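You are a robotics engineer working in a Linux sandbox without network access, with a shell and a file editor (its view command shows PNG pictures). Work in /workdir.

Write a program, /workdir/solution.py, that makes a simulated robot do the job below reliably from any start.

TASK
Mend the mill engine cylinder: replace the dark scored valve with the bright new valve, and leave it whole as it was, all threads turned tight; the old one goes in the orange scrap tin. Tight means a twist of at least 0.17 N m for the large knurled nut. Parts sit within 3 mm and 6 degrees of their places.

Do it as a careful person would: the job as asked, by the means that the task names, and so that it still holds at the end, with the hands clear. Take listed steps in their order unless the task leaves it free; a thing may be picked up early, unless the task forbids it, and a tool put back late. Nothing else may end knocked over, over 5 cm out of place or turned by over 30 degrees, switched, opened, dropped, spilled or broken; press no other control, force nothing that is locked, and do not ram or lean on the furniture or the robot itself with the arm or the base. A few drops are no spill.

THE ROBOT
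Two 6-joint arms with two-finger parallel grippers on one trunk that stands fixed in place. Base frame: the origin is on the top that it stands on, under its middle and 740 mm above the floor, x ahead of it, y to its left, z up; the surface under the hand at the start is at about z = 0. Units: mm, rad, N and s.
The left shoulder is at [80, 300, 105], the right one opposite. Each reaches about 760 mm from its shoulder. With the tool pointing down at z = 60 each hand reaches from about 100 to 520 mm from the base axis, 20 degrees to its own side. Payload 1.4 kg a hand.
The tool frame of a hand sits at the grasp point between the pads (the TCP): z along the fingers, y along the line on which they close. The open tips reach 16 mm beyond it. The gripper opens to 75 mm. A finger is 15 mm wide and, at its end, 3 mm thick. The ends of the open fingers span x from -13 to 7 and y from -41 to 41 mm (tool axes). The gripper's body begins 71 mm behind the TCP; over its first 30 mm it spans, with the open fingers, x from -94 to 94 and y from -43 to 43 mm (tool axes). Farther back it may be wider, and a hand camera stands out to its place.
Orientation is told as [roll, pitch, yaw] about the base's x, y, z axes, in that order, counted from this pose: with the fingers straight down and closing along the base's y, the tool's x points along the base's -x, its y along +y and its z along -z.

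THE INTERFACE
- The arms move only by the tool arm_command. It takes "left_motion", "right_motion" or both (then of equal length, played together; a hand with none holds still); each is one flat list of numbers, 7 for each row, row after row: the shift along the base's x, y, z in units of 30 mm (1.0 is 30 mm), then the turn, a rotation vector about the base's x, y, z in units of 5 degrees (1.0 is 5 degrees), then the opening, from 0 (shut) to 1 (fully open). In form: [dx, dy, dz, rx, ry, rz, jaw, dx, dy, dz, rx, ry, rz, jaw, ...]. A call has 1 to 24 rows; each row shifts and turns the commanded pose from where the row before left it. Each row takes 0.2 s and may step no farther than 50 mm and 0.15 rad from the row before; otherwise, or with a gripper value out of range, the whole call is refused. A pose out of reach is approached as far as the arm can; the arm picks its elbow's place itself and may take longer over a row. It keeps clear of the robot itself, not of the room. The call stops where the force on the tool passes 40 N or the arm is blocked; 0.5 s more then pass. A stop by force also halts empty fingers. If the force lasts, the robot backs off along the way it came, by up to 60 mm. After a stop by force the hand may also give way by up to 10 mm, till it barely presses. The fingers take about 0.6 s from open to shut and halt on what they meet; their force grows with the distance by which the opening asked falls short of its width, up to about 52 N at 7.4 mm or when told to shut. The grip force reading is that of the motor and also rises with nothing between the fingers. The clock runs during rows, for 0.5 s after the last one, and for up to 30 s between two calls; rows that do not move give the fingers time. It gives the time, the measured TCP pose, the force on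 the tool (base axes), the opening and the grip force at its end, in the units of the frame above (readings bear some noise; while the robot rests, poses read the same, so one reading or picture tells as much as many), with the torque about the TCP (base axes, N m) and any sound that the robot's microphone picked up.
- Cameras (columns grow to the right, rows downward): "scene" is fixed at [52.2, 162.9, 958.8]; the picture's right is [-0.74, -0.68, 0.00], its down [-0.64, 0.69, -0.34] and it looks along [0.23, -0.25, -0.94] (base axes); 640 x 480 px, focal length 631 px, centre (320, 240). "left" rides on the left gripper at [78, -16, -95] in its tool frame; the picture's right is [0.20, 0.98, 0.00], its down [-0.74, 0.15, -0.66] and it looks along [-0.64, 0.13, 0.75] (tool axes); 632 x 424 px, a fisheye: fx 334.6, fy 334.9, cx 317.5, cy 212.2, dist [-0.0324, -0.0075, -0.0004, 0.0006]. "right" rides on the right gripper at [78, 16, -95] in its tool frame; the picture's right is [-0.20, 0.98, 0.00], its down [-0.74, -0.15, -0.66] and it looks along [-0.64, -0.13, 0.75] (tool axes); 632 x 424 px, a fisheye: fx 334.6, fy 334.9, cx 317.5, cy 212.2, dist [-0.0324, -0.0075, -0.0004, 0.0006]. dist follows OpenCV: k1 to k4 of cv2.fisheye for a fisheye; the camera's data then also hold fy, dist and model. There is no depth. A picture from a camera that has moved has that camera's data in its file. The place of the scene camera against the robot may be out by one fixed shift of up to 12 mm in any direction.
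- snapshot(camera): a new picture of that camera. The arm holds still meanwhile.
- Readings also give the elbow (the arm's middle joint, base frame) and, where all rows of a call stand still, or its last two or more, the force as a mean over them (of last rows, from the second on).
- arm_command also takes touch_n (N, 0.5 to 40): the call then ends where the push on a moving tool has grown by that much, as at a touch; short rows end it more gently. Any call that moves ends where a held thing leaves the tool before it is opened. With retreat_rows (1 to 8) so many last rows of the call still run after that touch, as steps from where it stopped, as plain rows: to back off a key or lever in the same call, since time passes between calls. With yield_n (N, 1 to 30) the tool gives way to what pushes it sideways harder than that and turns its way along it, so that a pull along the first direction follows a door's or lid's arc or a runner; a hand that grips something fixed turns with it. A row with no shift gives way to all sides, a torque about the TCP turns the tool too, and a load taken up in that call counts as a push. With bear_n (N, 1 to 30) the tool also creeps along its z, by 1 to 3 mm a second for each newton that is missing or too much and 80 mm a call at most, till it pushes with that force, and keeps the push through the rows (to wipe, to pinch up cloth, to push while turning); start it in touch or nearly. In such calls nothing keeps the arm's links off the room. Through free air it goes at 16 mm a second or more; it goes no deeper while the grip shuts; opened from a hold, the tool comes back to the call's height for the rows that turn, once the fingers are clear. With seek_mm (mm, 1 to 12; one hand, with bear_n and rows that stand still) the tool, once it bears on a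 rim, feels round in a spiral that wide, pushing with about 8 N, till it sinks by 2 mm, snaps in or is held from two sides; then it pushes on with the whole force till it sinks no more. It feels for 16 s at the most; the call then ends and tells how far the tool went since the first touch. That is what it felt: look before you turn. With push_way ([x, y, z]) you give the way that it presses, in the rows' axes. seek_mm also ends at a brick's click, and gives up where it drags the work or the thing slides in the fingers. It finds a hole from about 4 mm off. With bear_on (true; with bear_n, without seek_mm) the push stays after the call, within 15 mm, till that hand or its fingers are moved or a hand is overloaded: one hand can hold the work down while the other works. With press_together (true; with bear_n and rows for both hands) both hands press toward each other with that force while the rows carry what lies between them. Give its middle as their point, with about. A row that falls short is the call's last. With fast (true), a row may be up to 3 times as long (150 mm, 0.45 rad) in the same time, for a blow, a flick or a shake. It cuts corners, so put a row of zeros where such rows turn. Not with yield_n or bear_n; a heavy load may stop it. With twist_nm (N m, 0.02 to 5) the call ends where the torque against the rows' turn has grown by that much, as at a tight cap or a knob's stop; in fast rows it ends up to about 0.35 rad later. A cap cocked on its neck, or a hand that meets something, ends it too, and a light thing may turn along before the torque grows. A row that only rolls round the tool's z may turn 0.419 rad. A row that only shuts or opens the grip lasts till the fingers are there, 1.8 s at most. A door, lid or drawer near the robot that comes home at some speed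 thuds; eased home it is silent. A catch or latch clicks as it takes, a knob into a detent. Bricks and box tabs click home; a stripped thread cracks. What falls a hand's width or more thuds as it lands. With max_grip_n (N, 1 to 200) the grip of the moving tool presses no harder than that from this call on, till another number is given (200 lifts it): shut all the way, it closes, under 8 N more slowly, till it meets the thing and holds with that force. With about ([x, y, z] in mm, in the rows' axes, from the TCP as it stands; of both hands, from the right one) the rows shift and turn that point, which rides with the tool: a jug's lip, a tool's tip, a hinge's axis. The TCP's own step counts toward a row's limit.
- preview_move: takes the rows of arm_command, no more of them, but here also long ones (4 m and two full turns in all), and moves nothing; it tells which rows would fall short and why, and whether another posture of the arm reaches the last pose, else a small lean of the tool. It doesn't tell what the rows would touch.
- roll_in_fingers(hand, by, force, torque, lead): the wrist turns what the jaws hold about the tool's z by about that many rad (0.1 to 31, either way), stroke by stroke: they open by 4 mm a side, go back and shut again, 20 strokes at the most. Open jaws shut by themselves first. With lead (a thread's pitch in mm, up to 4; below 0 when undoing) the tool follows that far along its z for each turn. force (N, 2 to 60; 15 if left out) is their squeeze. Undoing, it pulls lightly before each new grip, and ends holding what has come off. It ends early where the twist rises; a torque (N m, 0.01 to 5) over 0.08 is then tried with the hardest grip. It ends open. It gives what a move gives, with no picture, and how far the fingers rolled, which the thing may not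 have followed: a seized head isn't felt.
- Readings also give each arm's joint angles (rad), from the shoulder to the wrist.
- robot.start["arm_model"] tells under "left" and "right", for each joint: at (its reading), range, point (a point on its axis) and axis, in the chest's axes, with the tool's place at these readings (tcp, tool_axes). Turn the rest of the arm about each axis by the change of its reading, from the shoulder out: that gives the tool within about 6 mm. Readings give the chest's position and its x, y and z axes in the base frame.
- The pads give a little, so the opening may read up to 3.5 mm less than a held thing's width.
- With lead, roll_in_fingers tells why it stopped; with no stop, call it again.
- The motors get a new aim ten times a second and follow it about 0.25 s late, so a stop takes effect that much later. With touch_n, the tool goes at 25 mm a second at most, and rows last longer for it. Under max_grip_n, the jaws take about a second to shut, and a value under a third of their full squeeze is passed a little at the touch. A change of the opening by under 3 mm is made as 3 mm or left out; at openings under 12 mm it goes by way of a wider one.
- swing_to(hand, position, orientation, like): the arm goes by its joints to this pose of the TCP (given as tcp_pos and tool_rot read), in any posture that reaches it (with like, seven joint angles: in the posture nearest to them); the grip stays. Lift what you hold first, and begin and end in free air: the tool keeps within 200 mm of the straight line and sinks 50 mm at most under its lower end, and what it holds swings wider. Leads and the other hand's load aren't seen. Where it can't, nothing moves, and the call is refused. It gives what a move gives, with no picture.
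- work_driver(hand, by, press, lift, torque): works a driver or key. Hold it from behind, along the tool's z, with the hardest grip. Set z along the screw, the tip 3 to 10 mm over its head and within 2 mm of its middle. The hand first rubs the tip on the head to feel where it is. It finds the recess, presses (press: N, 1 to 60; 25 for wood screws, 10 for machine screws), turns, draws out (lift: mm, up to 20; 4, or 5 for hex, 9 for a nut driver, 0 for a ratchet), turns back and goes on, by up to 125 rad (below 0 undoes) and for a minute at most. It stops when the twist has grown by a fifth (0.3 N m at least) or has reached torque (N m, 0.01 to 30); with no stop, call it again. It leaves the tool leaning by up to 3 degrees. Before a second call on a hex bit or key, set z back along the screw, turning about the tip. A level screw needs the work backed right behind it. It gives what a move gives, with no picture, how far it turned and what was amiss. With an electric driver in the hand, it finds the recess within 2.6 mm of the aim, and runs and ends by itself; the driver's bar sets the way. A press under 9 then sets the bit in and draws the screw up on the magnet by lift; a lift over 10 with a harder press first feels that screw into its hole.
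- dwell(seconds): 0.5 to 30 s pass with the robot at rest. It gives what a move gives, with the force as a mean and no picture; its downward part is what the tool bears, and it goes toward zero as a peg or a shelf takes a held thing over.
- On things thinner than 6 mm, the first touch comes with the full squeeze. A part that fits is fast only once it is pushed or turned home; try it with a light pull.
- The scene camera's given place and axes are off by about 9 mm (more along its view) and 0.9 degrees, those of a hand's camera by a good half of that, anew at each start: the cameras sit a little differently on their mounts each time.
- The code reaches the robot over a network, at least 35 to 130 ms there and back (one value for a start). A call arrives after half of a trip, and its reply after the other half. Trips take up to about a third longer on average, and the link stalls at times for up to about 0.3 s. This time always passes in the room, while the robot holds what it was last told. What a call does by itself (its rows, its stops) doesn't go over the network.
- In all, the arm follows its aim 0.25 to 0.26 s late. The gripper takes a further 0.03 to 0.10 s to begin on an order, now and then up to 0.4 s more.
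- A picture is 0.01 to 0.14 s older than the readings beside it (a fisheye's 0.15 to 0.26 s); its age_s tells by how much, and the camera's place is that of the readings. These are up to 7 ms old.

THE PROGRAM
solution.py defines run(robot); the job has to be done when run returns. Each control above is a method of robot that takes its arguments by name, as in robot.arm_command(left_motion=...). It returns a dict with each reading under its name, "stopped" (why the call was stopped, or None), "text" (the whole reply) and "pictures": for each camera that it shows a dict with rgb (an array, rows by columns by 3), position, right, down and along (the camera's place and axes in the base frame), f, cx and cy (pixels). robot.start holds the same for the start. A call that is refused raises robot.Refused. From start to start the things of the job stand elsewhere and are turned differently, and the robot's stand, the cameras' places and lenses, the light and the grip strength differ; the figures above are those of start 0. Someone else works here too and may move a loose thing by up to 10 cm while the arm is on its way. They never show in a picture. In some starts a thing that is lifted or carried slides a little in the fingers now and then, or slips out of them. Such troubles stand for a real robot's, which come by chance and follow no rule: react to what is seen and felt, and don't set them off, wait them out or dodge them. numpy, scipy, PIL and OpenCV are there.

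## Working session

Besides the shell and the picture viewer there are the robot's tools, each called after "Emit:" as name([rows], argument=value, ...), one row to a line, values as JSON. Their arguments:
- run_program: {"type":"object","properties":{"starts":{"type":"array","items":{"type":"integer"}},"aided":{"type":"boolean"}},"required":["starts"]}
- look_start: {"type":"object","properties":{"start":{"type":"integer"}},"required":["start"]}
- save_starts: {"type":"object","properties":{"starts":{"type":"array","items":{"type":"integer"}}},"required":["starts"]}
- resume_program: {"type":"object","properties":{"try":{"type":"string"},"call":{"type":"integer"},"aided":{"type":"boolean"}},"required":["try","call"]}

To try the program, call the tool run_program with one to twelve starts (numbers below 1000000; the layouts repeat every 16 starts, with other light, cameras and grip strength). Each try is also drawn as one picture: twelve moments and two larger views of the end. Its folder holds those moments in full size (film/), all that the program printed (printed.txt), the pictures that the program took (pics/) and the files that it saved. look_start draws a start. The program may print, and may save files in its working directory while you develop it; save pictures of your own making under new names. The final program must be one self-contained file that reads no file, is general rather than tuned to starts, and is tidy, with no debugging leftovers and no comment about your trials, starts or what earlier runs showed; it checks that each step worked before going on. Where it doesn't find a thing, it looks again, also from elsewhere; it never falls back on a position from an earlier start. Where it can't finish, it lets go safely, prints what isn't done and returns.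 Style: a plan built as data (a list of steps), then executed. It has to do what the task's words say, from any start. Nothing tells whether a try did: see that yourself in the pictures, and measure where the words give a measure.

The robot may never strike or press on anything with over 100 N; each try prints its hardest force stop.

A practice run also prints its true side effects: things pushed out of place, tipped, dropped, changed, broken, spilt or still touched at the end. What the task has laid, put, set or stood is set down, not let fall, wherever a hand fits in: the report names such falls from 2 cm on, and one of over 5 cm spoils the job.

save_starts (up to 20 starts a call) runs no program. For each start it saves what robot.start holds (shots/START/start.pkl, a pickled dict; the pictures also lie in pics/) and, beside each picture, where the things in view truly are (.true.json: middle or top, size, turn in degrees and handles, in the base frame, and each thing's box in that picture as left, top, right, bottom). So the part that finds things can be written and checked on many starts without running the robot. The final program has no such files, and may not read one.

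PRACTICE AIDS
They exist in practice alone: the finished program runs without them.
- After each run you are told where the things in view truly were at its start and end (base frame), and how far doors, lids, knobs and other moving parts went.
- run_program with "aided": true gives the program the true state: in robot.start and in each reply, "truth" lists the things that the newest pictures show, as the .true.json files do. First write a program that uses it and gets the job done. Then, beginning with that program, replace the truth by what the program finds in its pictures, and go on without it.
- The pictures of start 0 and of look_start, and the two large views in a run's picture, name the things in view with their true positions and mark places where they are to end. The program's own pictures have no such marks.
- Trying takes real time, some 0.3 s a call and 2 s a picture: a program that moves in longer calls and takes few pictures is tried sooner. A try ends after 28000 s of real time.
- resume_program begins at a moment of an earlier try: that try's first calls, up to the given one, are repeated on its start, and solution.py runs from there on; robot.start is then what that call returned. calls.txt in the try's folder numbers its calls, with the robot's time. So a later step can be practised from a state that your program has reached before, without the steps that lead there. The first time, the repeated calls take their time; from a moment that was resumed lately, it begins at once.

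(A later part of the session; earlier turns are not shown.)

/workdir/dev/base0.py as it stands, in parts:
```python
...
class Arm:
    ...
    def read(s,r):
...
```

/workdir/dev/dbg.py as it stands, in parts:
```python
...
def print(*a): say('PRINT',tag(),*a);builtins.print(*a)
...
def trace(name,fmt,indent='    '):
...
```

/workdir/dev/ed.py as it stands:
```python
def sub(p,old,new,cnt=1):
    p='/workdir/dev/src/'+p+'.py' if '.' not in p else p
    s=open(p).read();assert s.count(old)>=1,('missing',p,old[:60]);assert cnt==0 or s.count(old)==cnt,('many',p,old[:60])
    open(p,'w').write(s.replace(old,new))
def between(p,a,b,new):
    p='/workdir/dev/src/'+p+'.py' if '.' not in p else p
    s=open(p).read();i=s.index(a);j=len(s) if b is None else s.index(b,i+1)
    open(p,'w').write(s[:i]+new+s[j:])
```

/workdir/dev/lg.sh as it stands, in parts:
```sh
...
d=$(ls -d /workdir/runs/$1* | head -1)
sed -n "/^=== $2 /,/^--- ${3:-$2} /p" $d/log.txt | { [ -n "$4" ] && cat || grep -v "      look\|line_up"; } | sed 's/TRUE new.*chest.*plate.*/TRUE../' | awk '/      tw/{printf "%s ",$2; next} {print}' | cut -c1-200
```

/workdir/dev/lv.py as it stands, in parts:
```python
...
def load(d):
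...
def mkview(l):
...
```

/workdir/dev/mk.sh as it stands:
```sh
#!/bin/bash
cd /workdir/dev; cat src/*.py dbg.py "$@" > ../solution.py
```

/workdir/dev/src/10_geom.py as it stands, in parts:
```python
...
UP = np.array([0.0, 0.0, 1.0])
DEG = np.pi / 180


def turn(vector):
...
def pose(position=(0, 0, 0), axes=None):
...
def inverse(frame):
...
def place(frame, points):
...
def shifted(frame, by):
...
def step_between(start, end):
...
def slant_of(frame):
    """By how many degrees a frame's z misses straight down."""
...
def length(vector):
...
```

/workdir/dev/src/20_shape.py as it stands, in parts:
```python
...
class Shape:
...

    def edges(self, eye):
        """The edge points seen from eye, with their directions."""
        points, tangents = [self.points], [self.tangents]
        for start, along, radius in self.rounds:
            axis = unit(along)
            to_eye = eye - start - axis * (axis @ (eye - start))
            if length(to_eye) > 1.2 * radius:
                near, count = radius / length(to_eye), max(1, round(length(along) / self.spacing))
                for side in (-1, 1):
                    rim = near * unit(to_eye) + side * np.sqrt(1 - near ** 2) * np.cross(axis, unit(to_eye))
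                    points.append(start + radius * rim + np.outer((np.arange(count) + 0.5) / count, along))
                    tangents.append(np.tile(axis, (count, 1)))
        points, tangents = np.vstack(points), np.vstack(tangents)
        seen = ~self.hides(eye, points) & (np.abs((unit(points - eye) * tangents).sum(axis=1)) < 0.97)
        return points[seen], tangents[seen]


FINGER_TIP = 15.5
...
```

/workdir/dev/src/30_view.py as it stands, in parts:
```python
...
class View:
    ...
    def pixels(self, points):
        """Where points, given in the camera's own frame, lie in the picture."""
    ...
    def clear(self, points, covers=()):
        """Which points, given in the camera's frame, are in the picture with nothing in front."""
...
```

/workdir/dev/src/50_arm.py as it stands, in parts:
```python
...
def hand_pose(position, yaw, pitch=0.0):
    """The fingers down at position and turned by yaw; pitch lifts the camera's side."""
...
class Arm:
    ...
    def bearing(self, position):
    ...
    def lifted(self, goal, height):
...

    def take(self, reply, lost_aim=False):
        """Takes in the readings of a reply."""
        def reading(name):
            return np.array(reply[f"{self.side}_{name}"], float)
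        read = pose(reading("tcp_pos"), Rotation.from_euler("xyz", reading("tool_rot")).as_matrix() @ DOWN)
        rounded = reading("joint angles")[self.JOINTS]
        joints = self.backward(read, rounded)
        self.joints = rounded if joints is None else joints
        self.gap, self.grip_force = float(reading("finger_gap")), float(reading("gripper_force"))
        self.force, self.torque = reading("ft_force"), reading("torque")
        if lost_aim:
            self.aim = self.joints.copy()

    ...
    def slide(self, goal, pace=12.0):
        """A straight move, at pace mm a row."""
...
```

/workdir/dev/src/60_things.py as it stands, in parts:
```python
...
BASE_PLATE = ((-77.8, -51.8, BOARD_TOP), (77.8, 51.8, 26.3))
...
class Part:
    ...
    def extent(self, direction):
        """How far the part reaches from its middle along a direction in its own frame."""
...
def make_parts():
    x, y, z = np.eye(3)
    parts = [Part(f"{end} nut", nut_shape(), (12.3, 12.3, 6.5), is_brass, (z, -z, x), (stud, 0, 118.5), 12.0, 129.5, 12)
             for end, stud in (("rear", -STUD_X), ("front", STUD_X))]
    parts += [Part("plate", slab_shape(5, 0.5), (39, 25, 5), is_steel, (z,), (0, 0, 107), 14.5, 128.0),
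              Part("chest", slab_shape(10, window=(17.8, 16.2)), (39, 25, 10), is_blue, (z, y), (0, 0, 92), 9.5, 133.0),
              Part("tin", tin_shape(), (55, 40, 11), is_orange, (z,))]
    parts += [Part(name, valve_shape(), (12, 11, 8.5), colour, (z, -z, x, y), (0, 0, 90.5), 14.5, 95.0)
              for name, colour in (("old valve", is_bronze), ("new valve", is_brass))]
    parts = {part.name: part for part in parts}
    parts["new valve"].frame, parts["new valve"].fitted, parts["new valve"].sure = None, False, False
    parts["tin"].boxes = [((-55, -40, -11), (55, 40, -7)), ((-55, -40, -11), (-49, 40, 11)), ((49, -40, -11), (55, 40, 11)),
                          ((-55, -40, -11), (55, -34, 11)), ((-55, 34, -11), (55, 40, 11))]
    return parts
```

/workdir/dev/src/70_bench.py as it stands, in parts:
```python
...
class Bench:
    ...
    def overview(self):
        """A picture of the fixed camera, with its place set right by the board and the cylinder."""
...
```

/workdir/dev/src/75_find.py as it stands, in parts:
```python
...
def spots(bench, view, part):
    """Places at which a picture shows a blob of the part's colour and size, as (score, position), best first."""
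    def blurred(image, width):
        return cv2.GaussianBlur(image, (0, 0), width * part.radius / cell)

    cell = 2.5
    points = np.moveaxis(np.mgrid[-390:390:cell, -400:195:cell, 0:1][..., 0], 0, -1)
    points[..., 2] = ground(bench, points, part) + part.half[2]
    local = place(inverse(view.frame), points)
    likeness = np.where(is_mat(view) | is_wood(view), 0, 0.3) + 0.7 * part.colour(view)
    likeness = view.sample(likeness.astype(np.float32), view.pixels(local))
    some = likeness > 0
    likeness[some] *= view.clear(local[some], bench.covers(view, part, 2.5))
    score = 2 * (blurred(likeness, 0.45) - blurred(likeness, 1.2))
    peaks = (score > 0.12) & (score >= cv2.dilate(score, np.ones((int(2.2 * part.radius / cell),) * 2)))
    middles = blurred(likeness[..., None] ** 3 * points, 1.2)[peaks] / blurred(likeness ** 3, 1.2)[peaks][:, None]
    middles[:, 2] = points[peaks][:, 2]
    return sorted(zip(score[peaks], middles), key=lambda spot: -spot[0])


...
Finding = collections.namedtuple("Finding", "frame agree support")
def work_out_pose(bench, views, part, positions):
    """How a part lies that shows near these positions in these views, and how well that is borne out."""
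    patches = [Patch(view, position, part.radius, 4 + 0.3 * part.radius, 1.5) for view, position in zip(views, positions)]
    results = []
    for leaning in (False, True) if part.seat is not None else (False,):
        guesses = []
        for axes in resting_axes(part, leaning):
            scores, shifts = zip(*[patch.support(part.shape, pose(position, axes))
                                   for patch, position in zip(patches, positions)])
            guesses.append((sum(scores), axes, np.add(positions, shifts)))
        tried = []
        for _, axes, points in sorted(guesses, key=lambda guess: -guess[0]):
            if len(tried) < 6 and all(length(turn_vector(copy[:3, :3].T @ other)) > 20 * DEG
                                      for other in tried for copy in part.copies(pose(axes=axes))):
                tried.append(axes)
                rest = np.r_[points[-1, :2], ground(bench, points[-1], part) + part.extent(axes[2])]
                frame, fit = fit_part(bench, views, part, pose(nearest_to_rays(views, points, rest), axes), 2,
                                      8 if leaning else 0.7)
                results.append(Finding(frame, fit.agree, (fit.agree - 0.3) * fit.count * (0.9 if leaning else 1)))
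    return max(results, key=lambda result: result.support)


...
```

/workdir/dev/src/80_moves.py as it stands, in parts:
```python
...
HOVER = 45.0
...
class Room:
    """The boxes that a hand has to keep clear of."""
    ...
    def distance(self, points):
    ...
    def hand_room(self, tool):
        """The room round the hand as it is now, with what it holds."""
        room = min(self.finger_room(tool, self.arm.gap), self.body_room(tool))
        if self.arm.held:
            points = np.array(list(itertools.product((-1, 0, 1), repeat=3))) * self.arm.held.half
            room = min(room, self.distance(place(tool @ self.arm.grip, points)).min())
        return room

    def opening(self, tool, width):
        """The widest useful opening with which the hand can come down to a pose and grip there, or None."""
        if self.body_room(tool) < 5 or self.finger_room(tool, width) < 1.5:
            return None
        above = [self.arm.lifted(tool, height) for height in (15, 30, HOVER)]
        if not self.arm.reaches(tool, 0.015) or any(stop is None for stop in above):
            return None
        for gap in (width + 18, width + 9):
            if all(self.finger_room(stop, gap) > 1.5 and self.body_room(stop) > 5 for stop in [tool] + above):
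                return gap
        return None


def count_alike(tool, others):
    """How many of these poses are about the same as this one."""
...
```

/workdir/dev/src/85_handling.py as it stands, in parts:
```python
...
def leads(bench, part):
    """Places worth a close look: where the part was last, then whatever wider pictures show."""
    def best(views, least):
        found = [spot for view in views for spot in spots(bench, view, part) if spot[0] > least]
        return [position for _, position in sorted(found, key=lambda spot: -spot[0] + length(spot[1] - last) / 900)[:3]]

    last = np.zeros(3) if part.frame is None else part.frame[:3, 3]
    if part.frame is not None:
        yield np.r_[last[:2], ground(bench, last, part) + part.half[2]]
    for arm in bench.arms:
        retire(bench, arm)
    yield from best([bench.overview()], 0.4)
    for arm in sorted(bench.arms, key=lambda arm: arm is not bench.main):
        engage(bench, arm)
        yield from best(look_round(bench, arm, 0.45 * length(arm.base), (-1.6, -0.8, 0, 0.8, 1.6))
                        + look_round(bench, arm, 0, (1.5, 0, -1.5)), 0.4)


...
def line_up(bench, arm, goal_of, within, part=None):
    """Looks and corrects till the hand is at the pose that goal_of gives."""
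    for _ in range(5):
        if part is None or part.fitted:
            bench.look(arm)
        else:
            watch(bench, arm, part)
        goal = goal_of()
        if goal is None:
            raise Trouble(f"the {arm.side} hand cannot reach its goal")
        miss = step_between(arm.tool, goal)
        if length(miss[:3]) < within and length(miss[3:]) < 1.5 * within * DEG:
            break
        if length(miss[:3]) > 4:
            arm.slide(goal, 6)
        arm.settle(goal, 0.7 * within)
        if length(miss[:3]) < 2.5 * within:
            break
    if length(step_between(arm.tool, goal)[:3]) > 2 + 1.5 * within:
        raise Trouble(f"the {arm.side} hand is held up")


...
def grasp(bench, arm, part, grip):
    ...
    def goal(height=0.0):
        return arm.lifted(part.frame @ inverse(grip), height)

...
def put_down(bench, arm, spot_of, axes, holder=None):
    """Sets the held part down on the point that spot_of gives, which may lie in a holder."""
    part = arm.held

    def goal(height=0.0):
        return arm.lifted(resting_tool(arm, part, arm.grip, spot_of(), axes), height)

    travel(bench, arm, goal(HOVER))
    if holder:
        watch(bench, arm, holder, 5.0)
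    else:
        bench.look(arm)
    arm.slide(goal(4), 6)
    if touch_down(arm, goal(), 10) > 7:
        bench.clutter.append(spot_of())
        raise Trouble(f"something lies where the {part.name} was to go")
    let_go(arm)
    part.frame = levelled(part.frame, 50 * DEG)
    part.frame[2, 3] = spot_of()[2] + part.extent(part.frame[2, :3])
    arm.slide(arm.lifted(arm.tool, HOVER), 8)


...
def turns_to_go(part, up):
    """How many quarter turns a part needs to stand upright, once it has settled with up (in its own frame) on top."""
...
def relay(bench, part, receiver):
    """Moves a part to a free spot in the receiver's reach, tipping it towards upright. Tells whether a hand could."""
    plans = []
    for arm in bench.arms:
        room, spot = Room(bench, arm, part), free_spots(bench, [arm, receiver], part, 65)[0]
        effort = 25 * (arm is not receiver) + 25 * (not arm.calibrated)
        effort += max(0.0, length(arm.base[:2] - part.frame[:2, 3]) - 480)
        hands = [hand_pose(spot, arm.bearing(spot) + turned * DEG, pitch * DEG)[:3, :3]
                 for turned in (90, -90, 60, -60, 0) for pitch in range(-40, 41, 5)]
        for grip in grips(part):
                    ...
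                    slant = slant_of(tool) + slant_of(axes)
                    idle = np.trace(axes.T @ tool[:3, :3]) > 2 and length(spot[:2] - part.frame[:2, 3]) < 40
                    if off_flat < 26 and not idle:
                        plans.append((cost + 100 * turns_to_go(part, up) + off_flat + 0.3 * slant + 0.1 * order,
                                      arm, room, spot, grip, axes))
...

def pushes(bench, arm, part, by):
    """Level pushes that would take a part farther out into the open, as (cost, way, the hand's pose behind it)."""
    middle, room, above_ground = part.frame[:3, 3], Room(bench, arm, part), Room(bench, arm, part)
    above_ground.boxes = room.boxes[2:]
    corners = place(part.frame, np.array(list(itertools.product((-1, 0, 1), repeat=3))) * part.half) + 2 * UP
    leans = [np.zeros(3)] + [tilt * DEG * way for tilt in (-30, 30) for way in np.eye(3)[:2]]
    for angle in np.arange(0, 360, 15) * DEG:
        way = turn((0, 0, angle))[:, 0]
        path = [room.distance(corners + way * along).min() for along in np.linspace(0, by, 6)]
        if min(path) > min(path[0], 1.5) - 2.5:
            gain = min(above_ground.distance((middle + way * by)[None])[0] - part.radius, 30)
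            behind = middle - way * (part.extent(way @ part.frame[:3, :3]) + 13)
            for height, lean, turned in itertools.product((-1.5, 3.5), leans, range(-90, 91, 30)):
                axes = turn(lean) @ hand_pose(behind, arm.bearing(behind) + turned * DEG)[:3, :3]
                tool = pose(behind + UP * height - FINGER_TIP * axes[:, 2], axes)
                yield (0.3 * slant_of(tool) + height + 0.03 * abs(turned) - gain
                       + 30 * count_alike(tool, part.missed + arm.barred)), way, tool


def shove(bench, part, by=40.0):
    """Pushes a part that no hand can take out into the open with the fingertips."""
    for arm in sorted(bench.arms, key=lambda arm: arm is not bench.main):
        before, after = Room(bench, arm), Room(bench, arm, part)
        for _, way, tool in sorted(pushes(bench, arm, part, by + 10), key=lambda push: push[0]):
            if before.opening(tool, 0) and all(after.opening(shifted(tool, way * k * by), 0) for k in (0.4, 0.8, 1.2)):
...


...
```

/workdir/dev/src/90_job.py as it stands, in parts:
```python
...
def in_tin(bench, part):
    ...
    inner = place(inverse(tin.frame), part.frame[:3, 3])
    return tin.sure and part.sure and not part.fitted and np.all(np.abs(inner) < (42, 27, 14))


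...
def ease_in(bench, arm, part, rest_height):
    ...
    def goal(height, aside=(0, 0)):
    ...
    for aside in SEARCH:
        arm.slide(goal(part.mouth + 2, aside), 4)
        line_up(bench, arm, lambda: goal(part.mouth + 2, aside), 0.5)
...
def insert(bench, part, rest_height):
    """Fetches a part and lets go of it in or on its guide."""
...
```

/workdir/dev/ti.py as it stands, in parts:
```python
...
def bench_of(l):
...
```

View /tmp/a.png

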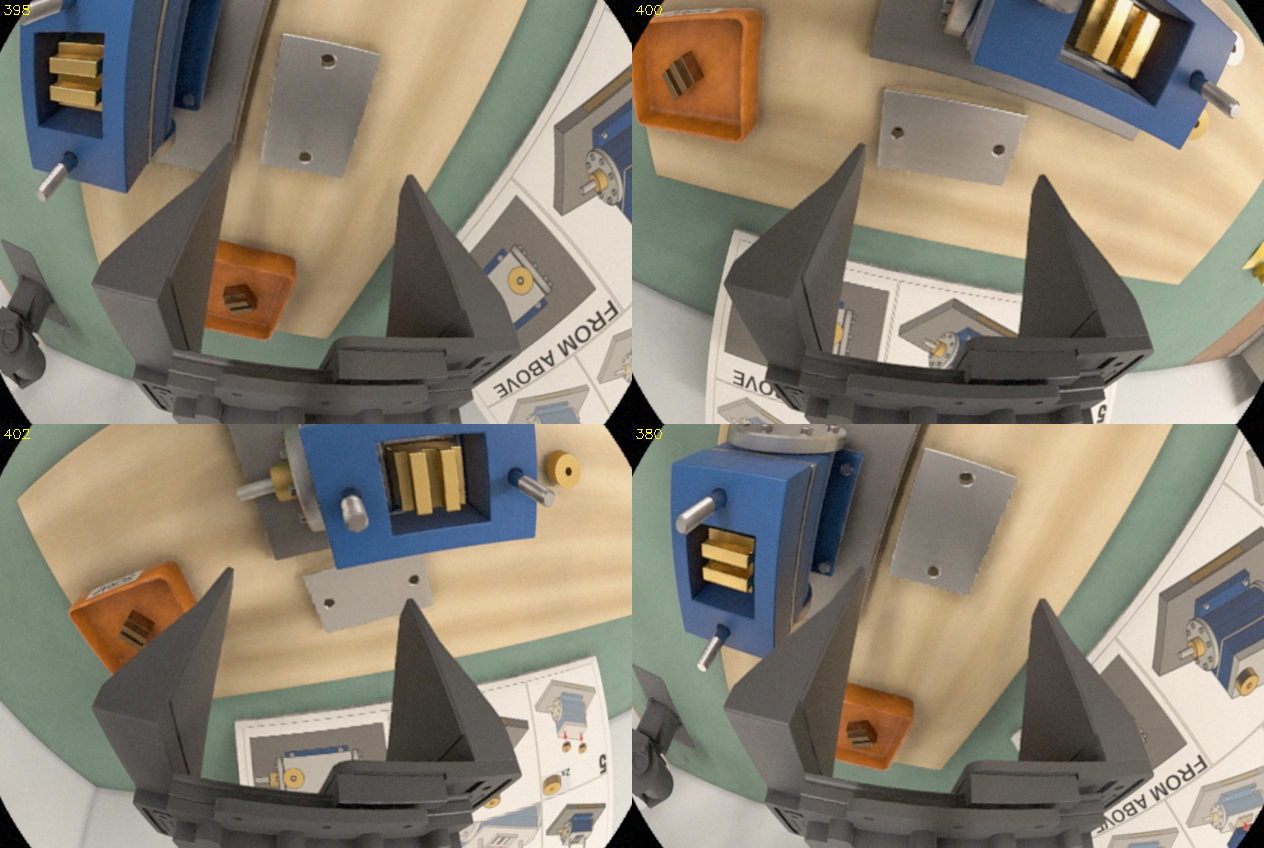

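```bash
cd /workdir/dev; f(){ grep -v "      tw" ../runs/$1/log.txt | sed 's/TRUE new.*chest.*plate.*/TRUE../' | cut -c1-175; }; f 023_start96 | awk '/=== 9/{f=1} /=== 10/{f=0} f' | awk '/MONKEY/{f=1} f' | grep -v "look\|line_up #[0-9]* t=[0-9]* miss" | head -32; echo; f 023_start110 | grep -B12 "PRINT.*held up" | head -24; echo;  f 023_start105 | grep -B9 "PRINT.*something lies"
```

```text
MONKEY #478 t=656 plate [  0.1  -0.6 137.6]/-0.0/1.0
  insert #480 t=659 RAISED the plate slipped out of the fingers
PRINT #480 t=659 put_back: the plate slipped out of the fingers
    let_go #481 t=660 l p[ -4.   -3.6 151.1] z[-1.8 -1.7] yaw-0 F[-0. -1.  0.] Tz0.01 gap17.9/0
    let_go #482 t=661 r p[334.1  -3.  373.3] z[ 2.2 50.8] yaw88 F[-1. -0. -0.] Tz-0.02 gap73.1/0
  inspect #485 t=664 plate [ -3.2  -4.1 107. ] None [ -3.2  -4.1 137.7]/-0.0/2.2 TRUE plate[-10,-106,5]/-4/180
   !#489 None ["left hand out of reach, approached as far as the arm can: row 13 (row 13: the arm would meet the robot's body; short by 6.0 mm and 0.017 rad)"]
  inspect #489 t=674 RAISED the left hand has no free way
PRINT #489 t=674 put_back: the left hand has no free way
  inspect #491 t=679 plate [ -3.2  -4.1 107. ] None [ -3.2  -4.1 137.7]/-0.0/2.2 TRUE plate[-10,-106,5]/-4/180
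   !#495 None ["left hand out of reach, approached as far as the arm can: row 15 (row 15: the arm would meet the robot's body; short by 13.0 mm and 0.035 rad)"]
  inspect #495 t=690 RAISED the left hand has no free way
PRINT #495 t=690 put_back: the left hand has no free way
  inspect #497 t=695 plate [ -3.2  -4.1 107. ] None [ -3.2  -4.1 137.7]/-0.0/2.2 TRUE plate[-10,-106,5]/-4/180
    work_out_pose #505 t=717 2 [-261.7 -190.   -15.6]/4.6/30.8 0.21 sup -23
  inspect #505 t=717 plate [-227.6 -172.     5. ] None [ -3.2  -4.1 137.7]/-0.0/2.2 TRUE plate[-10,-106,5]/-4/180
    work_out_pose #511 t=733 2 [  -9.7 -106.5    5.1]/176.3/0.3 0.75 sup 130
  inspect #511 t=733 plate [ -7.1 -96.1   5. ] left [  -9.7 -106.5    5. ]/-3.7/0.0 TRUE plate[-10,-106,5]/-4/180
    watch #514 t=740 plate [  -8.4 -107.1    4.2]/-3.2/1.1 TRUE plate[-10,-106,5]/-4/180
    watch #516 t=742 plate [  -9.4 -106.7    4.2]/-3.4/0.3 TRUE plate[-10,-106,5]/-4/180
    watch #518 t=744 plate [  -9.9 -106.6    6. ]/-3.7/0.6 TRUE plate[-10,-106,5]/-4/180
    watch #522 t=746 plate [  -9.3 -107.7    5.7]/-3.2/0.4 TRUE plate[-10,-106,5]/-4/180
    close_on #523 t=748 l p[  -9.7 -108.6   19.4] z[0.  0.2] yaw-3 F[ 0. -0.  1.] Tz0.01 gap49.7/52 TRUE plate[-10,-107,5]/-4/180
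  grasp #525 t=750 plate l p[ -11.6 -107.6   56.9] z[-0.6  0.5] yaw-3 F[ 0.  0. -4.] Tz0.00 gap49.7/52 TRUE plate[-12,-107,42]/-4/180
    line_up #559 t=779 RAISED the left hand is held up
  insert #559 t=779 RAISED the left hand is held up
PRINT #559 t=779 put_back: the left hand is held up
    touch_down #615 t=824 -9.9 l p[ -0.2  -0.2 126.5] z[-0.9  0.1] yaw-0 F[ 1. -1. -2.] Tz-0.02 gap49.7/52 [  0.4  -0.3 112.1]/-0.1/0.3 TRUE plate[0,0,111]/0/179
    touch_down #618 t=827 -0.1 l p[ -0.4   0.3 121.2] z[-0.3  0.6] yaw-0 F[ 0. -2.  3.] Tz0.04 gap49.7/52 [  0.3   0.3 106.9]/0.1/0.4 TRUE plate[0,0,107]/0/179
    let_go #619 t=829 l p[ -1.7   1.1 122. ] z[-0.6  0.9] yaw-0 F[-1. -1.  1.] Tz0.00 gap66.6/0
  insert #619 t=829 plate TRUE plate[0,0,107]/0/180
    seating_error #623 t=835 0.20 [ -0.4  -0.5 106.9]/-0.1/0.3 TRUE plate[0,0,107]/0/180

    work_out_pose #288 t=388 2 [224.9 -59.2  20.2]/173.7/122.1 0.45 sup 26
  inspect #288 t=388 new valve [219.  -59.3  20.5] left [222.3 -62.4  20.5]/-27.0/0.0 TRUE new[222,-62,21]/152/0
      look #291 t=399 l 0.94 at [220.7 -60.2  81. ] moved [-0.8  1.6  0.7]
    watch #291 t=399 new valve [221.9 -61.9  22. ]/-26.9/0.7 TRUE new[222,-62,21]/152/0
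      look #293 t=401 l 0.92 at [221.8 -60.7  55.9] moved [0.2 0.1 1. ]
    watch #293 t=401 new valve [222.4 -62.2  21.1]/-27.7/0.4 TRUE new[222,-62,21]/152/0
    line_up #295 t=403 miss [-0.7  0.1 -0.4 -0.1 -0.1  0.1]
      look #297 t=404 l 0.92 at [223.6 -62.9  36.4] moved [ 0.2 -0.3  0.8]
    watch #297 t=404 new valve [222.5 -62.2  20.7]/-27.7/1.1 TRUE new[222,-62,21]/152/0
    line_up #307 t=413 RAISED the left hand is held up
  grasp #307 t=413 RAISED the left hand is held up
  insert #307 t=413 RAISED the left hand is held up
PRINT #307 t=413 put_back: the left hand is held up

    line_up #385 t=528 miss [ 0.4 -0.4 -0.7 -0.2 -0.2  0.1]
    close_on #386 t=529 r p[117.  -20.9  34.8] z[-31.6  19.3] yaw149 F[ 0. -0. -1.] Tz-0.03 gap23.0/56 TRUE new[111,-17,23]/59/90
      look #388 t=531 r 0.54 at [119.8 -23.8  76.6] moved [ 1.1 -1.7 -0.8] held 0.70 [ 0.6 -0.2 14.5] [43.7 -0.3]
  grasp #388 t=531 new valve r p[119.8 -23.8  76.6] z[-31.4  19.5] yaw148 F[ 0.  0. -1.] Tz0.01 gap23.0/55 TRUE new[112,-19,65]/59/90
      look #391 t=538 r 0.59 at [ 108.3 -138.9   60.2] moved [-0.5 -2.8 -4.2] held 0.69 [ 0.9 -0.1 14.7] [43.8 -0.3]
    touch_down #393 t=541 15.5 r p[ 115.2 -134.3   36.5] z[33.2 18.7] yaw-150 F[-1. -0.  4.] Tz0.01 gap23.0/55 [ 124.2 -129.    26.1]/120.0/8.1 TRUE new[124,-128,25]/120/8
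  put_down #393 t=541 RAISED something lies where the new valve was to go
  relay #393 t=541 RAISED something lies where the new valve was to go
  insert #393 t=541 RAISED something lies where the new valve was to go
PRINT #393 t=541 put_back: something lies where the new valve was to go
```

```bash
cd /workdir/dev; cat cl.py; python cl.py 023_start110 296 307 | cut -c1-200; python cl.py 023_start96 526 545 | cut -c1-200; grep -E "look #5[2-6][0-9] " ../runs/023_start96/log.txt | cut -c1-130; python lv.py 023_start105 391,388 1 - nomarks
```

```text
from lv import *
C=pickle.load(open(rundir(sys.argv[1])+'/calls.pkl','rb'));a,b=int(sys.argv[2]),int(sys.argv[3])
np.set_printoptions(precision=0,suppress=True,linewidth=220)
def I(x): return str(np.round(x).astype(int).tolist()).replace(' ','')
for c in C:
    if a<=c['n']<=b:
        by=[x for x in c['by'] if x not in('g','play','follow')][-3:]
        print(c['n'],c['side'][0],'/'.join(by),c['r'],'dAim',I((c['aim']-c['aim0'])*1e3),'dj',I((c['j']-c['j0'])*1e3),'lag',I((c['aim']-c['j'])*1e3),'sag',I(c['sag']*1e3),'F',I(c['F']))
296 l fetch/grasp/slide True dAim [-3,-33,107,-90,-1,0] dj [1,-3,78,-74,-2,-3] lag [4,-15,21,-15,-5,-1] sag [1,1,-1,1,0,2] F [2,-1,0]
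298 l grasp/line_up/settle True dAim [-8,-5,13,-9,0,9] dj [-5,-10,38,-27,0,1] lag [1,-11,-4,3,-5,7] sag [1,1,2,-1,0,2] F [2,-3,0]
299 l grasp/line_up/settle True dAim [5,21,-21,16,0,0] dj [2,4,-10,14,1,-1] lag [5,7,-15,5,-6,8] sag [1,1,2,-1,0,2] F [0,1,0]
300 l grasp/line_up/settle True dAim [0,0,-10,2,0,1] dj [3,-2,-14,3,-2,4] lag [2,9,-11,4,-3,4] sag [1,1,2,-1,0,2] F [0,0,0]
301 l grasp/line_up/settle True dAim [-5,1,20,-10,9,-10] dj [-4,4,8,-5,3,-6] lag [1,6,0,-1,3,0] sag [1,1,2,-1,0,2] F [0,0,1]
302 l grasp/line_up/settle True dAim [5,-13,-10,8,0,9] dj [3,-4,9,-6,1,1] lag [3,-4,-19,14,2,8] sag [1,1,2,-1,0,2] F [0,0,0]
303 l grasp/line_up/settle True dAim [-5,12,-13,8,-7,1] dj [-3,2,-14,14,0,1] lag [0,6,-18,8,-5,8] sag [1,1,2,-1,0,2] F [0,-1,0]
304 l grasp/line_up/settle True dAim [5,0,-2,-17,-1,0] dj [4,1,-11,-10,-2,1] lag [2,5,-9,1,-3,7] sag [1,1,2,-1,0,2] F [0,1,0]
305 l grasp/line_up/settle True dAim [-5,-12,25,8,0,0] dj [-5,-4,28,-7,1,1] lag [1,-4,-12,16,-5,6] sag [1,1,2,-1,0,2] F [1,-3,0]
306 l grasp/line_up/settle True dAim [5,12,-15,10,0,-10] dj [5,1,-8,15,0,-2] lag [2,7,-19,11,-5,-3] sag [1,1,2,-1,0,2] F [-2,3,-1]
307 l grasp/line_up/settle True dAim [-5,0,-9,-19,0,0] dj [-4,6,-33,1,-1,1] lag [0,1,6,-8,-4,-4] sag [1,1,2,-1,0,2] F [-2,2,0]
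526 l put_back/insert/travel True dAim [-298,194,-580,407,1,-244] dj [-296,161,-586,416,1,-246] lag [-19,20,-31,19,-14,-21] sag [-12,2,-9,4,-1,-19] F [0,0,-2]
528 l insert/ease_in/slide True dAim [-11,-1,58,-47,-1,3] dj [-9,5,54,-48,-2,-2] lag [-21,15,-28,20,-13,-16] sag [-13,3,-12,7,-1,-18] F [-1,-1,-1]
530 l ease_in/line_up/slide True dAim [0,2,-22,18,2,11] dj [0,2,-2,6,1,8] lag [-21,15,-48,32,-11,-13] sag [-13,3,-15,10,-1,-18] F [-2,2,-4]
531 l ease_in/line_up/settle True dAim [-3,1,-2,13,-4,-12] dj [-3,0,0,2,-6,-7] lag [-21,17,-50,43,-10,-18] sag [-13,3,-15,10,-1,-18] F [-1,0,-3]
532 l ease_in/line_up/settle True dAim [0,2,0,7,0,9] dj [-1,3,-3,3,-2,2] lag [-20,16,-47,47,-8,-11] sag [-13,3,-15,10,-1,-18] F [-1,2,-4]
533 l ease_in/line_up/settle True dAim [0,0,-3,3,13,2] dj [0,0,-2,2,3,7] lag [-20,16,-48,48,1,-16] sag [-13,3,-15,10,-1,-18] F [-2,0,-3]
534 l ease_in/line_up/settle True dAim [0,0,-2,2,-7,-11] dj [-1,-2,-1,0,-2,-4] lag [-20,18,-49,50,-3,-24] sag [-13,3,-15,10,-1,-18] F [-1,0,-4]
535 l ease_in/line_up/settle True dAim [0,1,-1,0,7,-1] dj [0,1,-1,1,0,-2] lag [-20,18,-49,49,4,-23] sag [-13,3,-15,10,-1,-18] F [0,0,-2]
536 l ease_in/line_up/settle True dAim [0,0,-1,1,1,0] dj [0,0,0,0,0,0] lag [-20,18,-50,50,4,-23] sag [-13,3,-15,10,-1,-18] F [0,0,-4]
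537 l ease_in/line_up/settle True dAim [0,0,0,0,1,0] dj [0,0,0,0,0,0] lag [-19,18,-50,50,5,-22] sag [-13,3,-15,10,-1,-18] F [-1,0,-3]
538 l ease_in/line_up/settle True dAim [0,0,0,0,1,10] dj [0,0,0,0,0,4] lag [-19,18,-50,50,6,-16] sag [-13,3,-15,10,-1,-18] F [0,-1,-4]
539 l ease_in/line_up/settle True dAim [0,0,0,0,0,-9] dj [0,0,0,0,0,-2] lag [-19,18,-50,50,6,-23] sag [-13,3,-15,10,-1,-18] F [-1,0,-3]
540 l ease_in/line_up/settle True dAim [10,0,0,0,1,0] dj [3,2,-3,3,0,-1] lag [-12,16,-47,47,7,-22] sag [-13,3,-15,10,-1,-18] F [0,1,-4]
542 l ease_in/line_up/settle True dAim [4,-20,-3,3,3,0] dj [2,-2,-1,1,1,1] lag [-10,-3,-49,49,8,-23] sag [-13,3,-15,10,-1,-18] F [1,-1,-4]
543 l ease_in/line_up/settle True dAim [0,0,-1,1,1,-1] dj [1,-1,1,0,1,-1] lag [-11,-2,-51,50,9,-23] sag [-13,3,-15,10,-1,-18] F [0,0,-3]
544 l ease_in/line_up/settle True dAim [0,0,1,0,0,0] dj [0,1,-4,6,0,0] lag [-11,-3,-46,44,8,-23] sag [-13,3,-15,10,-1,-18] F [-1,0,-4]
545 l ease_in/line_up/settle True dAim [0,0,-4,3,0,0] dj [-1,1,-5,11,3,-1] lag [-9,-4,-45,36,5,-22] sag [-13,3,-15,10,-1,-18] F [0,0,-4]
      look #522 t=746 l 0.48 at [  -9.3 -108.6   20. ] moved [ 1.1 -1.5  0.5]
      look #525 t=750 l 0.60 at [ -11.6 -107.6   56.9] moved [ 0.6  0.7 -0.5] held 0.65 [-0.6 -0.1 14.1] [0.  0.2]
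      look #527 t=754 l 0.67 at [  0.2  -2.3 153.5] moved [ 2.  -2.6  2.2] held 0.78 [-0.8 -0.2 14.2] [0.2 0.2]
      look #529 t=756 l 0.67 at [ -1.   -0.3 138.9] moved [-0.2 -0.3  0.1] held 0.78 [-0.8 -0.2 14.3] [0.2 0.3]
      look #541 t=765 l 0.64 at [ -0.9   0.  140.4] moved [ 0.7  1.3 -0.3] held 0.77 [-0.8 -0.1 14.3] [0.3 0.3]
      look #549 t=771 l 0.65 at [ -1.6   0.6 143.8] moved [-0.9  0.5 -0.5] held 0.79 [-0.8 -0.1 14.3] [0.3 0.3]
      look #562 t=782 l 0.66 at [  0.1   1.2 157.6] moved [-0.3 -1.   0.8] held 0.78 [-0.8 -0.2 14.3] [0.4 0.3]
      look #564 t=784 l 0.64 at [ -1.    0.5 141. ] moved [ 0.4 -0.6  0.1] held 0.77 [-0.8 -0.1 14.4] [0.5 0.3]
```

View /tmp/a.png

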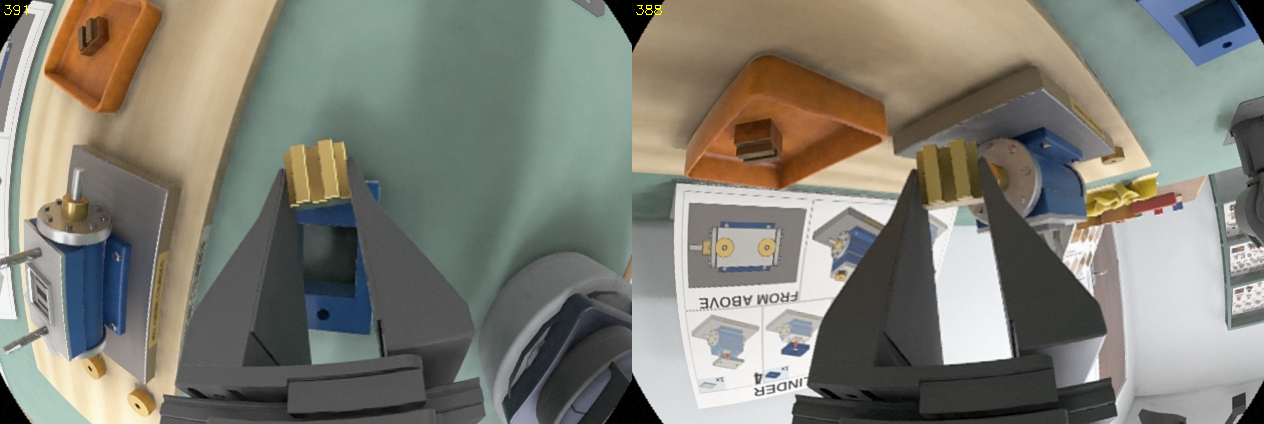

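```bash
cd /workdir/dev; grep -E "chest" ../runs/023_start105/log.txt | grep -E "^  inspect|^  grasp|MONKEY" | cut -c1-170; python - <<'E'
exec(open('ed.py').read())
sub('50_arm','''    def take(self, reply''','''    def backed(self, goal, height):
        """The hand drawn up from a pose so that its fingers keep their distance from what lies between them."""
        return self.lifted(shifted(goal, -goal[:3, 1] * goal[2, 1] * min(height, 24)), height)

    def take(self, reply''')
sub('80_moves','above = [self.arm.lifted(tool, height) for height in (15, 30, HOVER)]','above = [self.arm.backed(tool, height) for height in (15, 30, HOVER)]')
sub('85_handling','return arm.lifted(part.frame @ inverse(grip), height)','return arm.backed(part.frame @ inverse(grip), height)')
sub('85_handling','''    arm.slide(arm.lifted(arm.tool, HOVER), 8)
''','''    arm.slide(arm.backed(arm.tool, HOVER), 8)
''')
sub('85_handling','''        if length(miss[:3]) < 2.5 * within:
''','''        if max(length(miss[:3]), length(step_between(arm.tool, goal)[:3])) < 2.5 * within:
''')
sub('85_handling','''        found = [spot for view in views for spot in spots(bench, view, part) if spot[0] > least]
        return [position for _, position in sorted(found, key=lambda spot: -spot[0] + length(spot[1] - last) / 900)[:3]]
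''','''        found = [(length(spot - last) / 900 - score, spot) for view in views for score, spot in spots(bench, view, part)
                 if score > 0.4 and all(length(spot - arm.base) > 95 for arm in bench.arms)]
        return [spot for _, spot in sorted(found, key=lambda choice: choice[0])[:4]]
''')
sub('85_handling','def best(views, least):','def best(views):')
sub('85_handling','best([bench.overview()], 0.4)','best([bench.overview()])')
sub('85_handling','(1.5, 0, -1.5)), 0.4)','(1.5, 0, -1.5)))')
sub('85_handling','''                    idle = np.trace(axes.T @ tool[:3, :3]) > 2 and length(spot[:2] - part.frame[:2, 3]) < 40
                    if off_flat < 26 and not idle:
''','''                    no_better = np.trace(axes.T @ tool[:3, :3]) > 2 or turns_to_go(part, up) >= to_go > 0
                    if off_flat < 26 and not (no_better and length(spot[:2] - part.frame[:2, 3]) < 40):
''')
sub('85_handling','''    plans = []
    for arm in bench.arms:
        room, spot''','''    plans, to_go = [], turns_to_go(part, part.frame[2, :3])
    for arm in bench.arms:
        room, spot''')
between('85_handling','def pushes(','def shove(','''def pushes(bench, arm, part, by):
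    """Level pushes that would take a part farther into the open, as (cost, way, the hand's pose behind the part).

    A slab that stands on its edge is pushed near its top, to lay it over.
    """
    middle, room, above_ground = part.frame[:3, 3], Room(bench, arm, part), Room(bench, arm, part)
    above_ground.boxes, tall = room.boxes[2:], part.extent(part.frame[2, :3])
    on_edge = tall > 20 and abs(part.frame[2, 2]) < 0.3
    corners = place(part.frame, CORNERS * part.half) + 2 * UP
    leans = [np.zeros(3)] + [tilt * DEG * way for tilt in (-30, 30) for way in np.eye(3)[:2]]
    for angle in np.arange(0, 360, 15) * DEG:
        way = turn((0, 0, angle))[:, 0]
        path = [room.distance(corners + way * along).min() for along in np.linspace(0, by, 6)]
        if min(path) > min(path[0], 1.5) - 2.5 and (not on_edge or abs(way @ part.frame[:3, 2]) > 0.97):
            gain = min(above_ground.distance((middle + way * by)[None])[0] - part.radius, 30)
            behind = middle - way * (part.extent(way @ part.frame[:3, :3]) + 13) + UP * (tall - 6) * on_edge
            for height, lean, turned in itertools.product((-1.5, 3.5), leans, range(-90, 91, 30)):
                axes = turn(lean) @ hand_pose(behind, arm.bearing(behind) + turned * DEG)[:3, :3]
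                tool = pose(behind + UP * height - FINGER_TIP * axes[:, 2], axes)
                again = count_alike(tool, part.missed + arm.barred)
                yield 0.3 * slant_of(tool) + height + 0.03 * abs(turned) + 30 * again - gain, way, tool


''')
sub('10_geom','DEG = np.pi / 180\n','DEG = np.pi / 180\nCORNERS = np.array(list(itertools.product((-1, 0, 1), repeat=3)))\n')
sub('80_moves','''            points = np.array(list(itertools.product((-1, 0, 1), repeat=3))) * self.arm.held.half
            room = min(room, self.distance(place(tool @ self.arm.grip, points)).min())''','''            room = min(room, self.distance(place(tool @ self.arm.grip, CORNERS * self.arm.held.half)).min())''')
sub('60_things','is_blue, (z, y),','is_blue, (z, y, x),')
sub('20_shape','''    def edges(self, eye):''','''    def depth(self, points):
        """How deep the deepest of these points lies in the solids."""
        return -min((points @ planes[:, :3].T + planes[:, 3]).max(axis=1).min() for planes in self.solids)

    def edges(self, eye):''')
sub('75_find','''                results.append(Finding(frame, fit.agree, (fit.agree - 0.3) * fit.count * (0.9 if leaning else 1)))''',
'''                agree = fit.agree * (bench.cylinder.depth(place(frame, 0.9 * CORNERS * part.half)) < 7)
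                results.append(Finding(frame, agree, (agree - 0.3) * fit.count * (0.9 if leaning else 1)))''')
sub('75_find','''    score = 2 * (blurred''','''    if part.colour is is_steel:
        likeness[points[..., 2] == BASE_PLATE[1][2] + part.half[2]] *= 0.3
    score = 2 * (blurred''')
sub('90_job','np.abs(inner) < (42, 27, 14)','np.abs(inner) < (46, 31, 11)')
sub('90_job','arm.slide(goal(part.mouth + 2, aside), 4)','arm.slide(goal(part.mouth + 4.5, aside), 4)')
E
cat > /tmp/t1.py <<'E'
import sys;sys.path.insert(0,'/workdir/dev')
from ti import *
for r,ns in (('023_start109',(208,210,214,216,380,382,398,400,402)),('023_start96',(509,511))):
  for l in load(glob.glob('/workdir/runs/'+r+'*')[0]):
    if l['n'] in ns and 'parts' in l:
        B=bench_of(l);v=mkview(l)
        print(l['n'],[(round(float(a),2),b.round().tolist()) for a,b in spots(B,v,B.parts['plate'])[:3]])
E
python /tmp/t1.py; python res.py 023_start109:9:9:9 2>&1 | tail -5
```

```text
  grasp #246 t=317 chest l p[  2.5   1.5 153.6] z[-0.1 -0.5] yaw0 F[-1.  1. -5.] Tz-0.01 gap49.8/55 TRUE chest[3,1,144]/0/0
MONKEY #247 t=320 chest [  1.8 -59.6 138.8]/20.8/1.6
  inspect #255 t=332 chest [  0.2 -60.5  22. ] left [  0.8 -41.9  41.4]/-0.9/87.6 TRUE chest[73,-144,10]/18/180
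  inspect #287 t=388 chest [  0.8 -41.9  41.4] None [  0.8 -41.9  41.4]/-0.9/87.6 TRUE chest[73,-144,10]/18/180
  inspect #360 t=492 chest [  0.8 -41.9  41.4] None [  0.8 -41.9  41.4]/-0.9/87.6 TRUE chest[73,-144,10]/18/180
  inspect #465 t=649 chest [  0.8 -41.9  36.3] left [ -1.  -41.   62.8]/-0.0/90.0 TRUE chest[73,-144,10]/18/180
  inspect #483 t=683 chest [-41.  -41.   36.3] None [-41.  -41.   62.8]/-0.0/90.0 TRUE chest[73,-144,10]/18/180
  inspect #492 t=700 chest [  49. -151.   10.] left [  73.9 -144.1   10. ]/18.6/0.0 TRUE chest[73,-144,10]/18/180
  grasp #507 t=726 chest l p[  74.8 -143.9   51.9] z[-0.8 -0.1] yaw18 F[-1. -0. -5.] Tz-0.04 gap49.8/55 TRUE chest[74,-144,45]/18/179
MONKEY #508 t=728 chest [  67.2 -108.6   83.5]/14.3/0.5
  inspect #517 t=740 chest [  66.4 -108.4   10. ] left [  67.9 -110.6   10. ]/13.8/0.0 TRUE chest[67,-111,10]/14/180
  grasp #532 t=757 chest l p[  68.3 -110.6   54.9] z[-0.7 -0.1] yaw14 F[-0.  1. -3.] Tz0.01 gap49.8/55 TRUE chest[68,-111,47]/14/180
210 [(0.36, [-47.0, 56.0, 17.0]), (0.31, [-16.0, 17.0, 107.0])]
214 [(0.51, [-34.0, 64.0, 17.0]), (0.16, [139.0, 100.0, 17.0])]
216 [(1.02, [329.0, -228.0, 5.0]), (0.99, [-36.0, 78.0, 17.0]), (0.42, [361.0, -302.0, 5.0])]
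380 [(1.02, [-7.0, 84.0, 17.0]), (1.02, [331.0, -227.0, 5.0]), (0.31, [117.0, 89.0, 17.0])]
382 [(0.34, [-0.0, 62.0, 17.0]), (0.32, [165.0, 91.0, 17.0]), (0.2, [-3.0, 39.0, 107.0])]
398 [(1.02, [331.0, -226.0, 5.0]), (1.02, [28.0, 90.0, 17.0]), (0.3, [96.0, 91.0, 17.0])]
400 [(0.31, [32.0, 68.0, 17.0]), (0.29, [165.0, 85.0, 17.0]), (0.24, [10.0, 28.0, 107.0])]
402 [(0.31, [7.0, 7.0, 107.0]), (0.26, [236.0, 65.0, 17.0]), (0.24, [27.0, 64.0, 17.0])]
511 [(0.79, [-199.0, -164.0, 5.0]), (0.74, [7.0, -108.0, 5.0]), (0.27, [243.0, 66.0, 17.0])]
023_start109 call 366 493.0
```

```bash
cd /workdir/dev; cat > insp2.py <<'E'
import sys,re,glob,numpy as np,collections
R=collections.defaultdict(list)
for d in sorted(sum([glob.glob('/workdir/runs/'+a+'*') for a in sys.argv[1:]],[])):
    W=[];cnt=collections.Counter()
    for l in open(d+'/log.txt'):
        if l.startswith('    work_out_pose'):
            m=re.search(r't=\d+ (\d) \[([^\]]*)\]/(\S+)/(\S+) (\S+)(?: sup (\S+))?',l)
            if m: W.append((np.array(m[2].split(),float),int(m[1]),float(m[5]),float(m[6] or 0)))
        elif l.startswith('  inspect') and 'RAISED' not in l:
            if W:
                name=re.search(r't=\d+ (.*?) \[',l)[1];name='nut' if 'nut' in name else name;T=re.findall(r'\w+\[(-?\d+),(-?\d+),(-?\d+)\]/(-?\d+)/(\w+)',l.split('TRUE')[-1]) if 'TRUE' in l else []
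                e=min([np.linalg.norm(np.array(t[:3],float)-W[0][0]) for t in T],default=-1)
                acc=' left ' in l or ' right ' in l;cnt[name,e>8]+=1
                if e>=0 and cnt[name,e>8]<5: R[name,'false' if e>8 else 'true'].append((W[0][2],'%.2f/%.0f%s%s'%(W[0][2],W[0][3]/W[0][1],'' if W[0][1]==2 else "'",'' if acc else 'R')))
            W=[]
for k in sorted(R):
    v=sorted(R[k]);print(k,len(v),*[x[1] for x in (v[:14] if k[1]=='true' else v[::-1][:14])])
E
python insp2.py 014 018 02; cat > /tmp/t2.py <<'E'
import sys;sys.path.insert(0,'/workdir/dev')
from ti import *
out=[]
for d in sorted(glob.glob('/workdir/runs/01[348]*')+glob.glob('/workdir/runs/023*')):
  row=[]
  for l in load(d):
    if 'parts' in l and l['held']!='plate':
        f,fit=l['parts']['plate']
        if f is None or fit or f[2,3]>20 or length(l['tool'][:3,3]-f[:3,3])>120: continue
        v=mkview(l);p=place(inverse(v.frame)@f,np.array(list(itertools.product((-15,0,15),(-12,0,12),(5,)))));c=v.clear(p)
        if c.sum()>5:
            px=v.pixels(p[c]).round().astype(int);row.append([np.median(a[px[:,1],px[:,0]]) for a in(v.red,v.yellow,v.grey)])
  if row: row=np.array(row);out.append(row);print(d[-11:],len(row),row.min(0),row.max(0))
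E
python /tmp/t2.py | tail -32
```

```text
('chest', 'false') 4 0.75/59'R 0.49/28R 0.48/30 0.48/28
('chest', 'true') 28 0.80/98 0.81/100 0.81/102 0.81/90 0.82/78 0.82/83 0.82/92 0.83/106 0.83/83' 0.84/106 0.85/89 0.85/98 0.86/106 0.87/91
('new valve', 'false') 5 0.50/0'R 0.30/-0R 0.28/-1R 0.27/-2R 0.27/-2R
('new valve', 'true') 65 0.45/0R 0.45/0R 0.46/0R 0.46/0R 0.47/0 0.47/18 0.49/32 0.50/0R 0.52/0 0.52/0 0.52/0R 0.53/39 0.53/40 0.56/0
('nut', 'false') 4 0.50/15R 0.46/12R 0.45/12R 0.45/11R
('nut', 'true') 36 0.67/36 0.68/12' 0.73/39 0.78/44 0.80/42 0.81/32 0.81/40 0.81/43 0.82/0 0.82/44 0.82/44 0.82/44 0.83/44 0.83/44
('old valve', 'true') 31 0.54/0 0.57/35 0.58/36 0.59/38 0.61/0 0.62/0 0.62/44 0.62/48 0.63/0 0.63/44 0.64/52 0.66/0 0.67/38 0.67/38
('plate', 'false') 5 0.80/26'R 0.68/20 0.34/1R 0.22/-8R 0.21/-12R
('plate', 'true') 25 0.58/35 0.61/37 0.62/40 0.63/41 0.65/38 0.66/41 0.67/46 0.68/38 0.68/44 0.68/44 0.68/48 0.68/50 0.69/46 0.69/49
('tin', 'true') 49 0.74/0 0.78/34 0.86/0 0.86/0 0.86/40 0.86/40 0.87/0 0.87/42 0.88/36 0.88/40 0.88/40 0.88/47 0.89/0 0.89/38
013_start52 5 [0.02 0.01 4.58] [0.03 0.02 4.9 ]
013_start53 6 [0.05 0.06 4.68] [0.06 0.07 4.99]
013_start55 16 [ 0.03 -0.01  4.7 ] [0.06 0.04 5.21]
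013_start56 6 [0.02 0.04 4.65] [0.03 0.06 4.87]
013_start58 1 [0.03 0.06 4.95] [0.03 0.06 4.95]
013_start59 13 [0.02 0.03 4.55] [0.05 0.06 5.15]
013_start60 5 [0.05 0.06 4.75] [0.06 0.08 5.  ]
013_start61 5 [0.04 0.05 4.63] [0.04 0.06 4.94]
014_start62 4 [-0.06 -0.03  4.71] [-0.05 -0.02  4.98]
014_start64 8 [0.02 0.04 4.59] [0.03 0.05 4.84]
014_start71 19 [-0.04 -0.02  4.76] [-0.    0.02  5.39]
014_start74 11 [-0.06 -0.01  4.72] [0.   0.02 5.61]
014_start75 26 [0.01 0.07 4.64] [0.07 0.12 5.47]
014_start79 1 [0.04 0.06 4.91] [0.04 0.06 4.91]
018_start84 4 [0.05 0.04 4.67] [0.06 0.05 4.93]
018_start85 4 [0.05 0.05 4.74] [0.05 0.06 4.92]
018_start87 4 [0.02 0.04 4.63] [0.03 0.05 5.02]
018_start89 2 [-0.01 -0.02  5.07] [-0.01 -0.02  5.09]
018_start90 4 [0.02 0.03 4.72] [0.03 0.05 4.98]
018_start91 7 [0.02 0.04 4.54] [0.03 0.05 4.98]
018_start93 4 [0.09 0.05 4.79] [0.09 0.06 4.98]
018_start94 5 [0.05 0.08 4.7 ] [0.06 0.1  4.96]
018_start95 1 [0.04 0.01 4.83] [0.04 0.01 4.83]
23_start101 4 [0.03 0.04 4.62] [0.05 0.05 4.79]
23_start103 5 [0.06 0.06 4.72] [0.07 0.07 4.9 ]
23_start105 4 [-0.02 -0.    4.65] [-0.01  0.01  4.87]
23_start107 16 [0.01 0.02 4.3 ] [0.06 0.07 5.15]
23_start109 15 [0.05 0.07 4.68] [0.1  0.11 5.13]
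23_start110 9 [0.02 0.04 4.59] [0.03 0.06 5.1 ]
023_start96 8 [0.05 0.08 4.65] [0.07 0.09 4.89]
023_start98 4 [0.03 0.03 4.76] [0.04 0.05 4.95]
023_start99 5 [0.02 0.03 4.51] [0.03 0.04 4.74]
```

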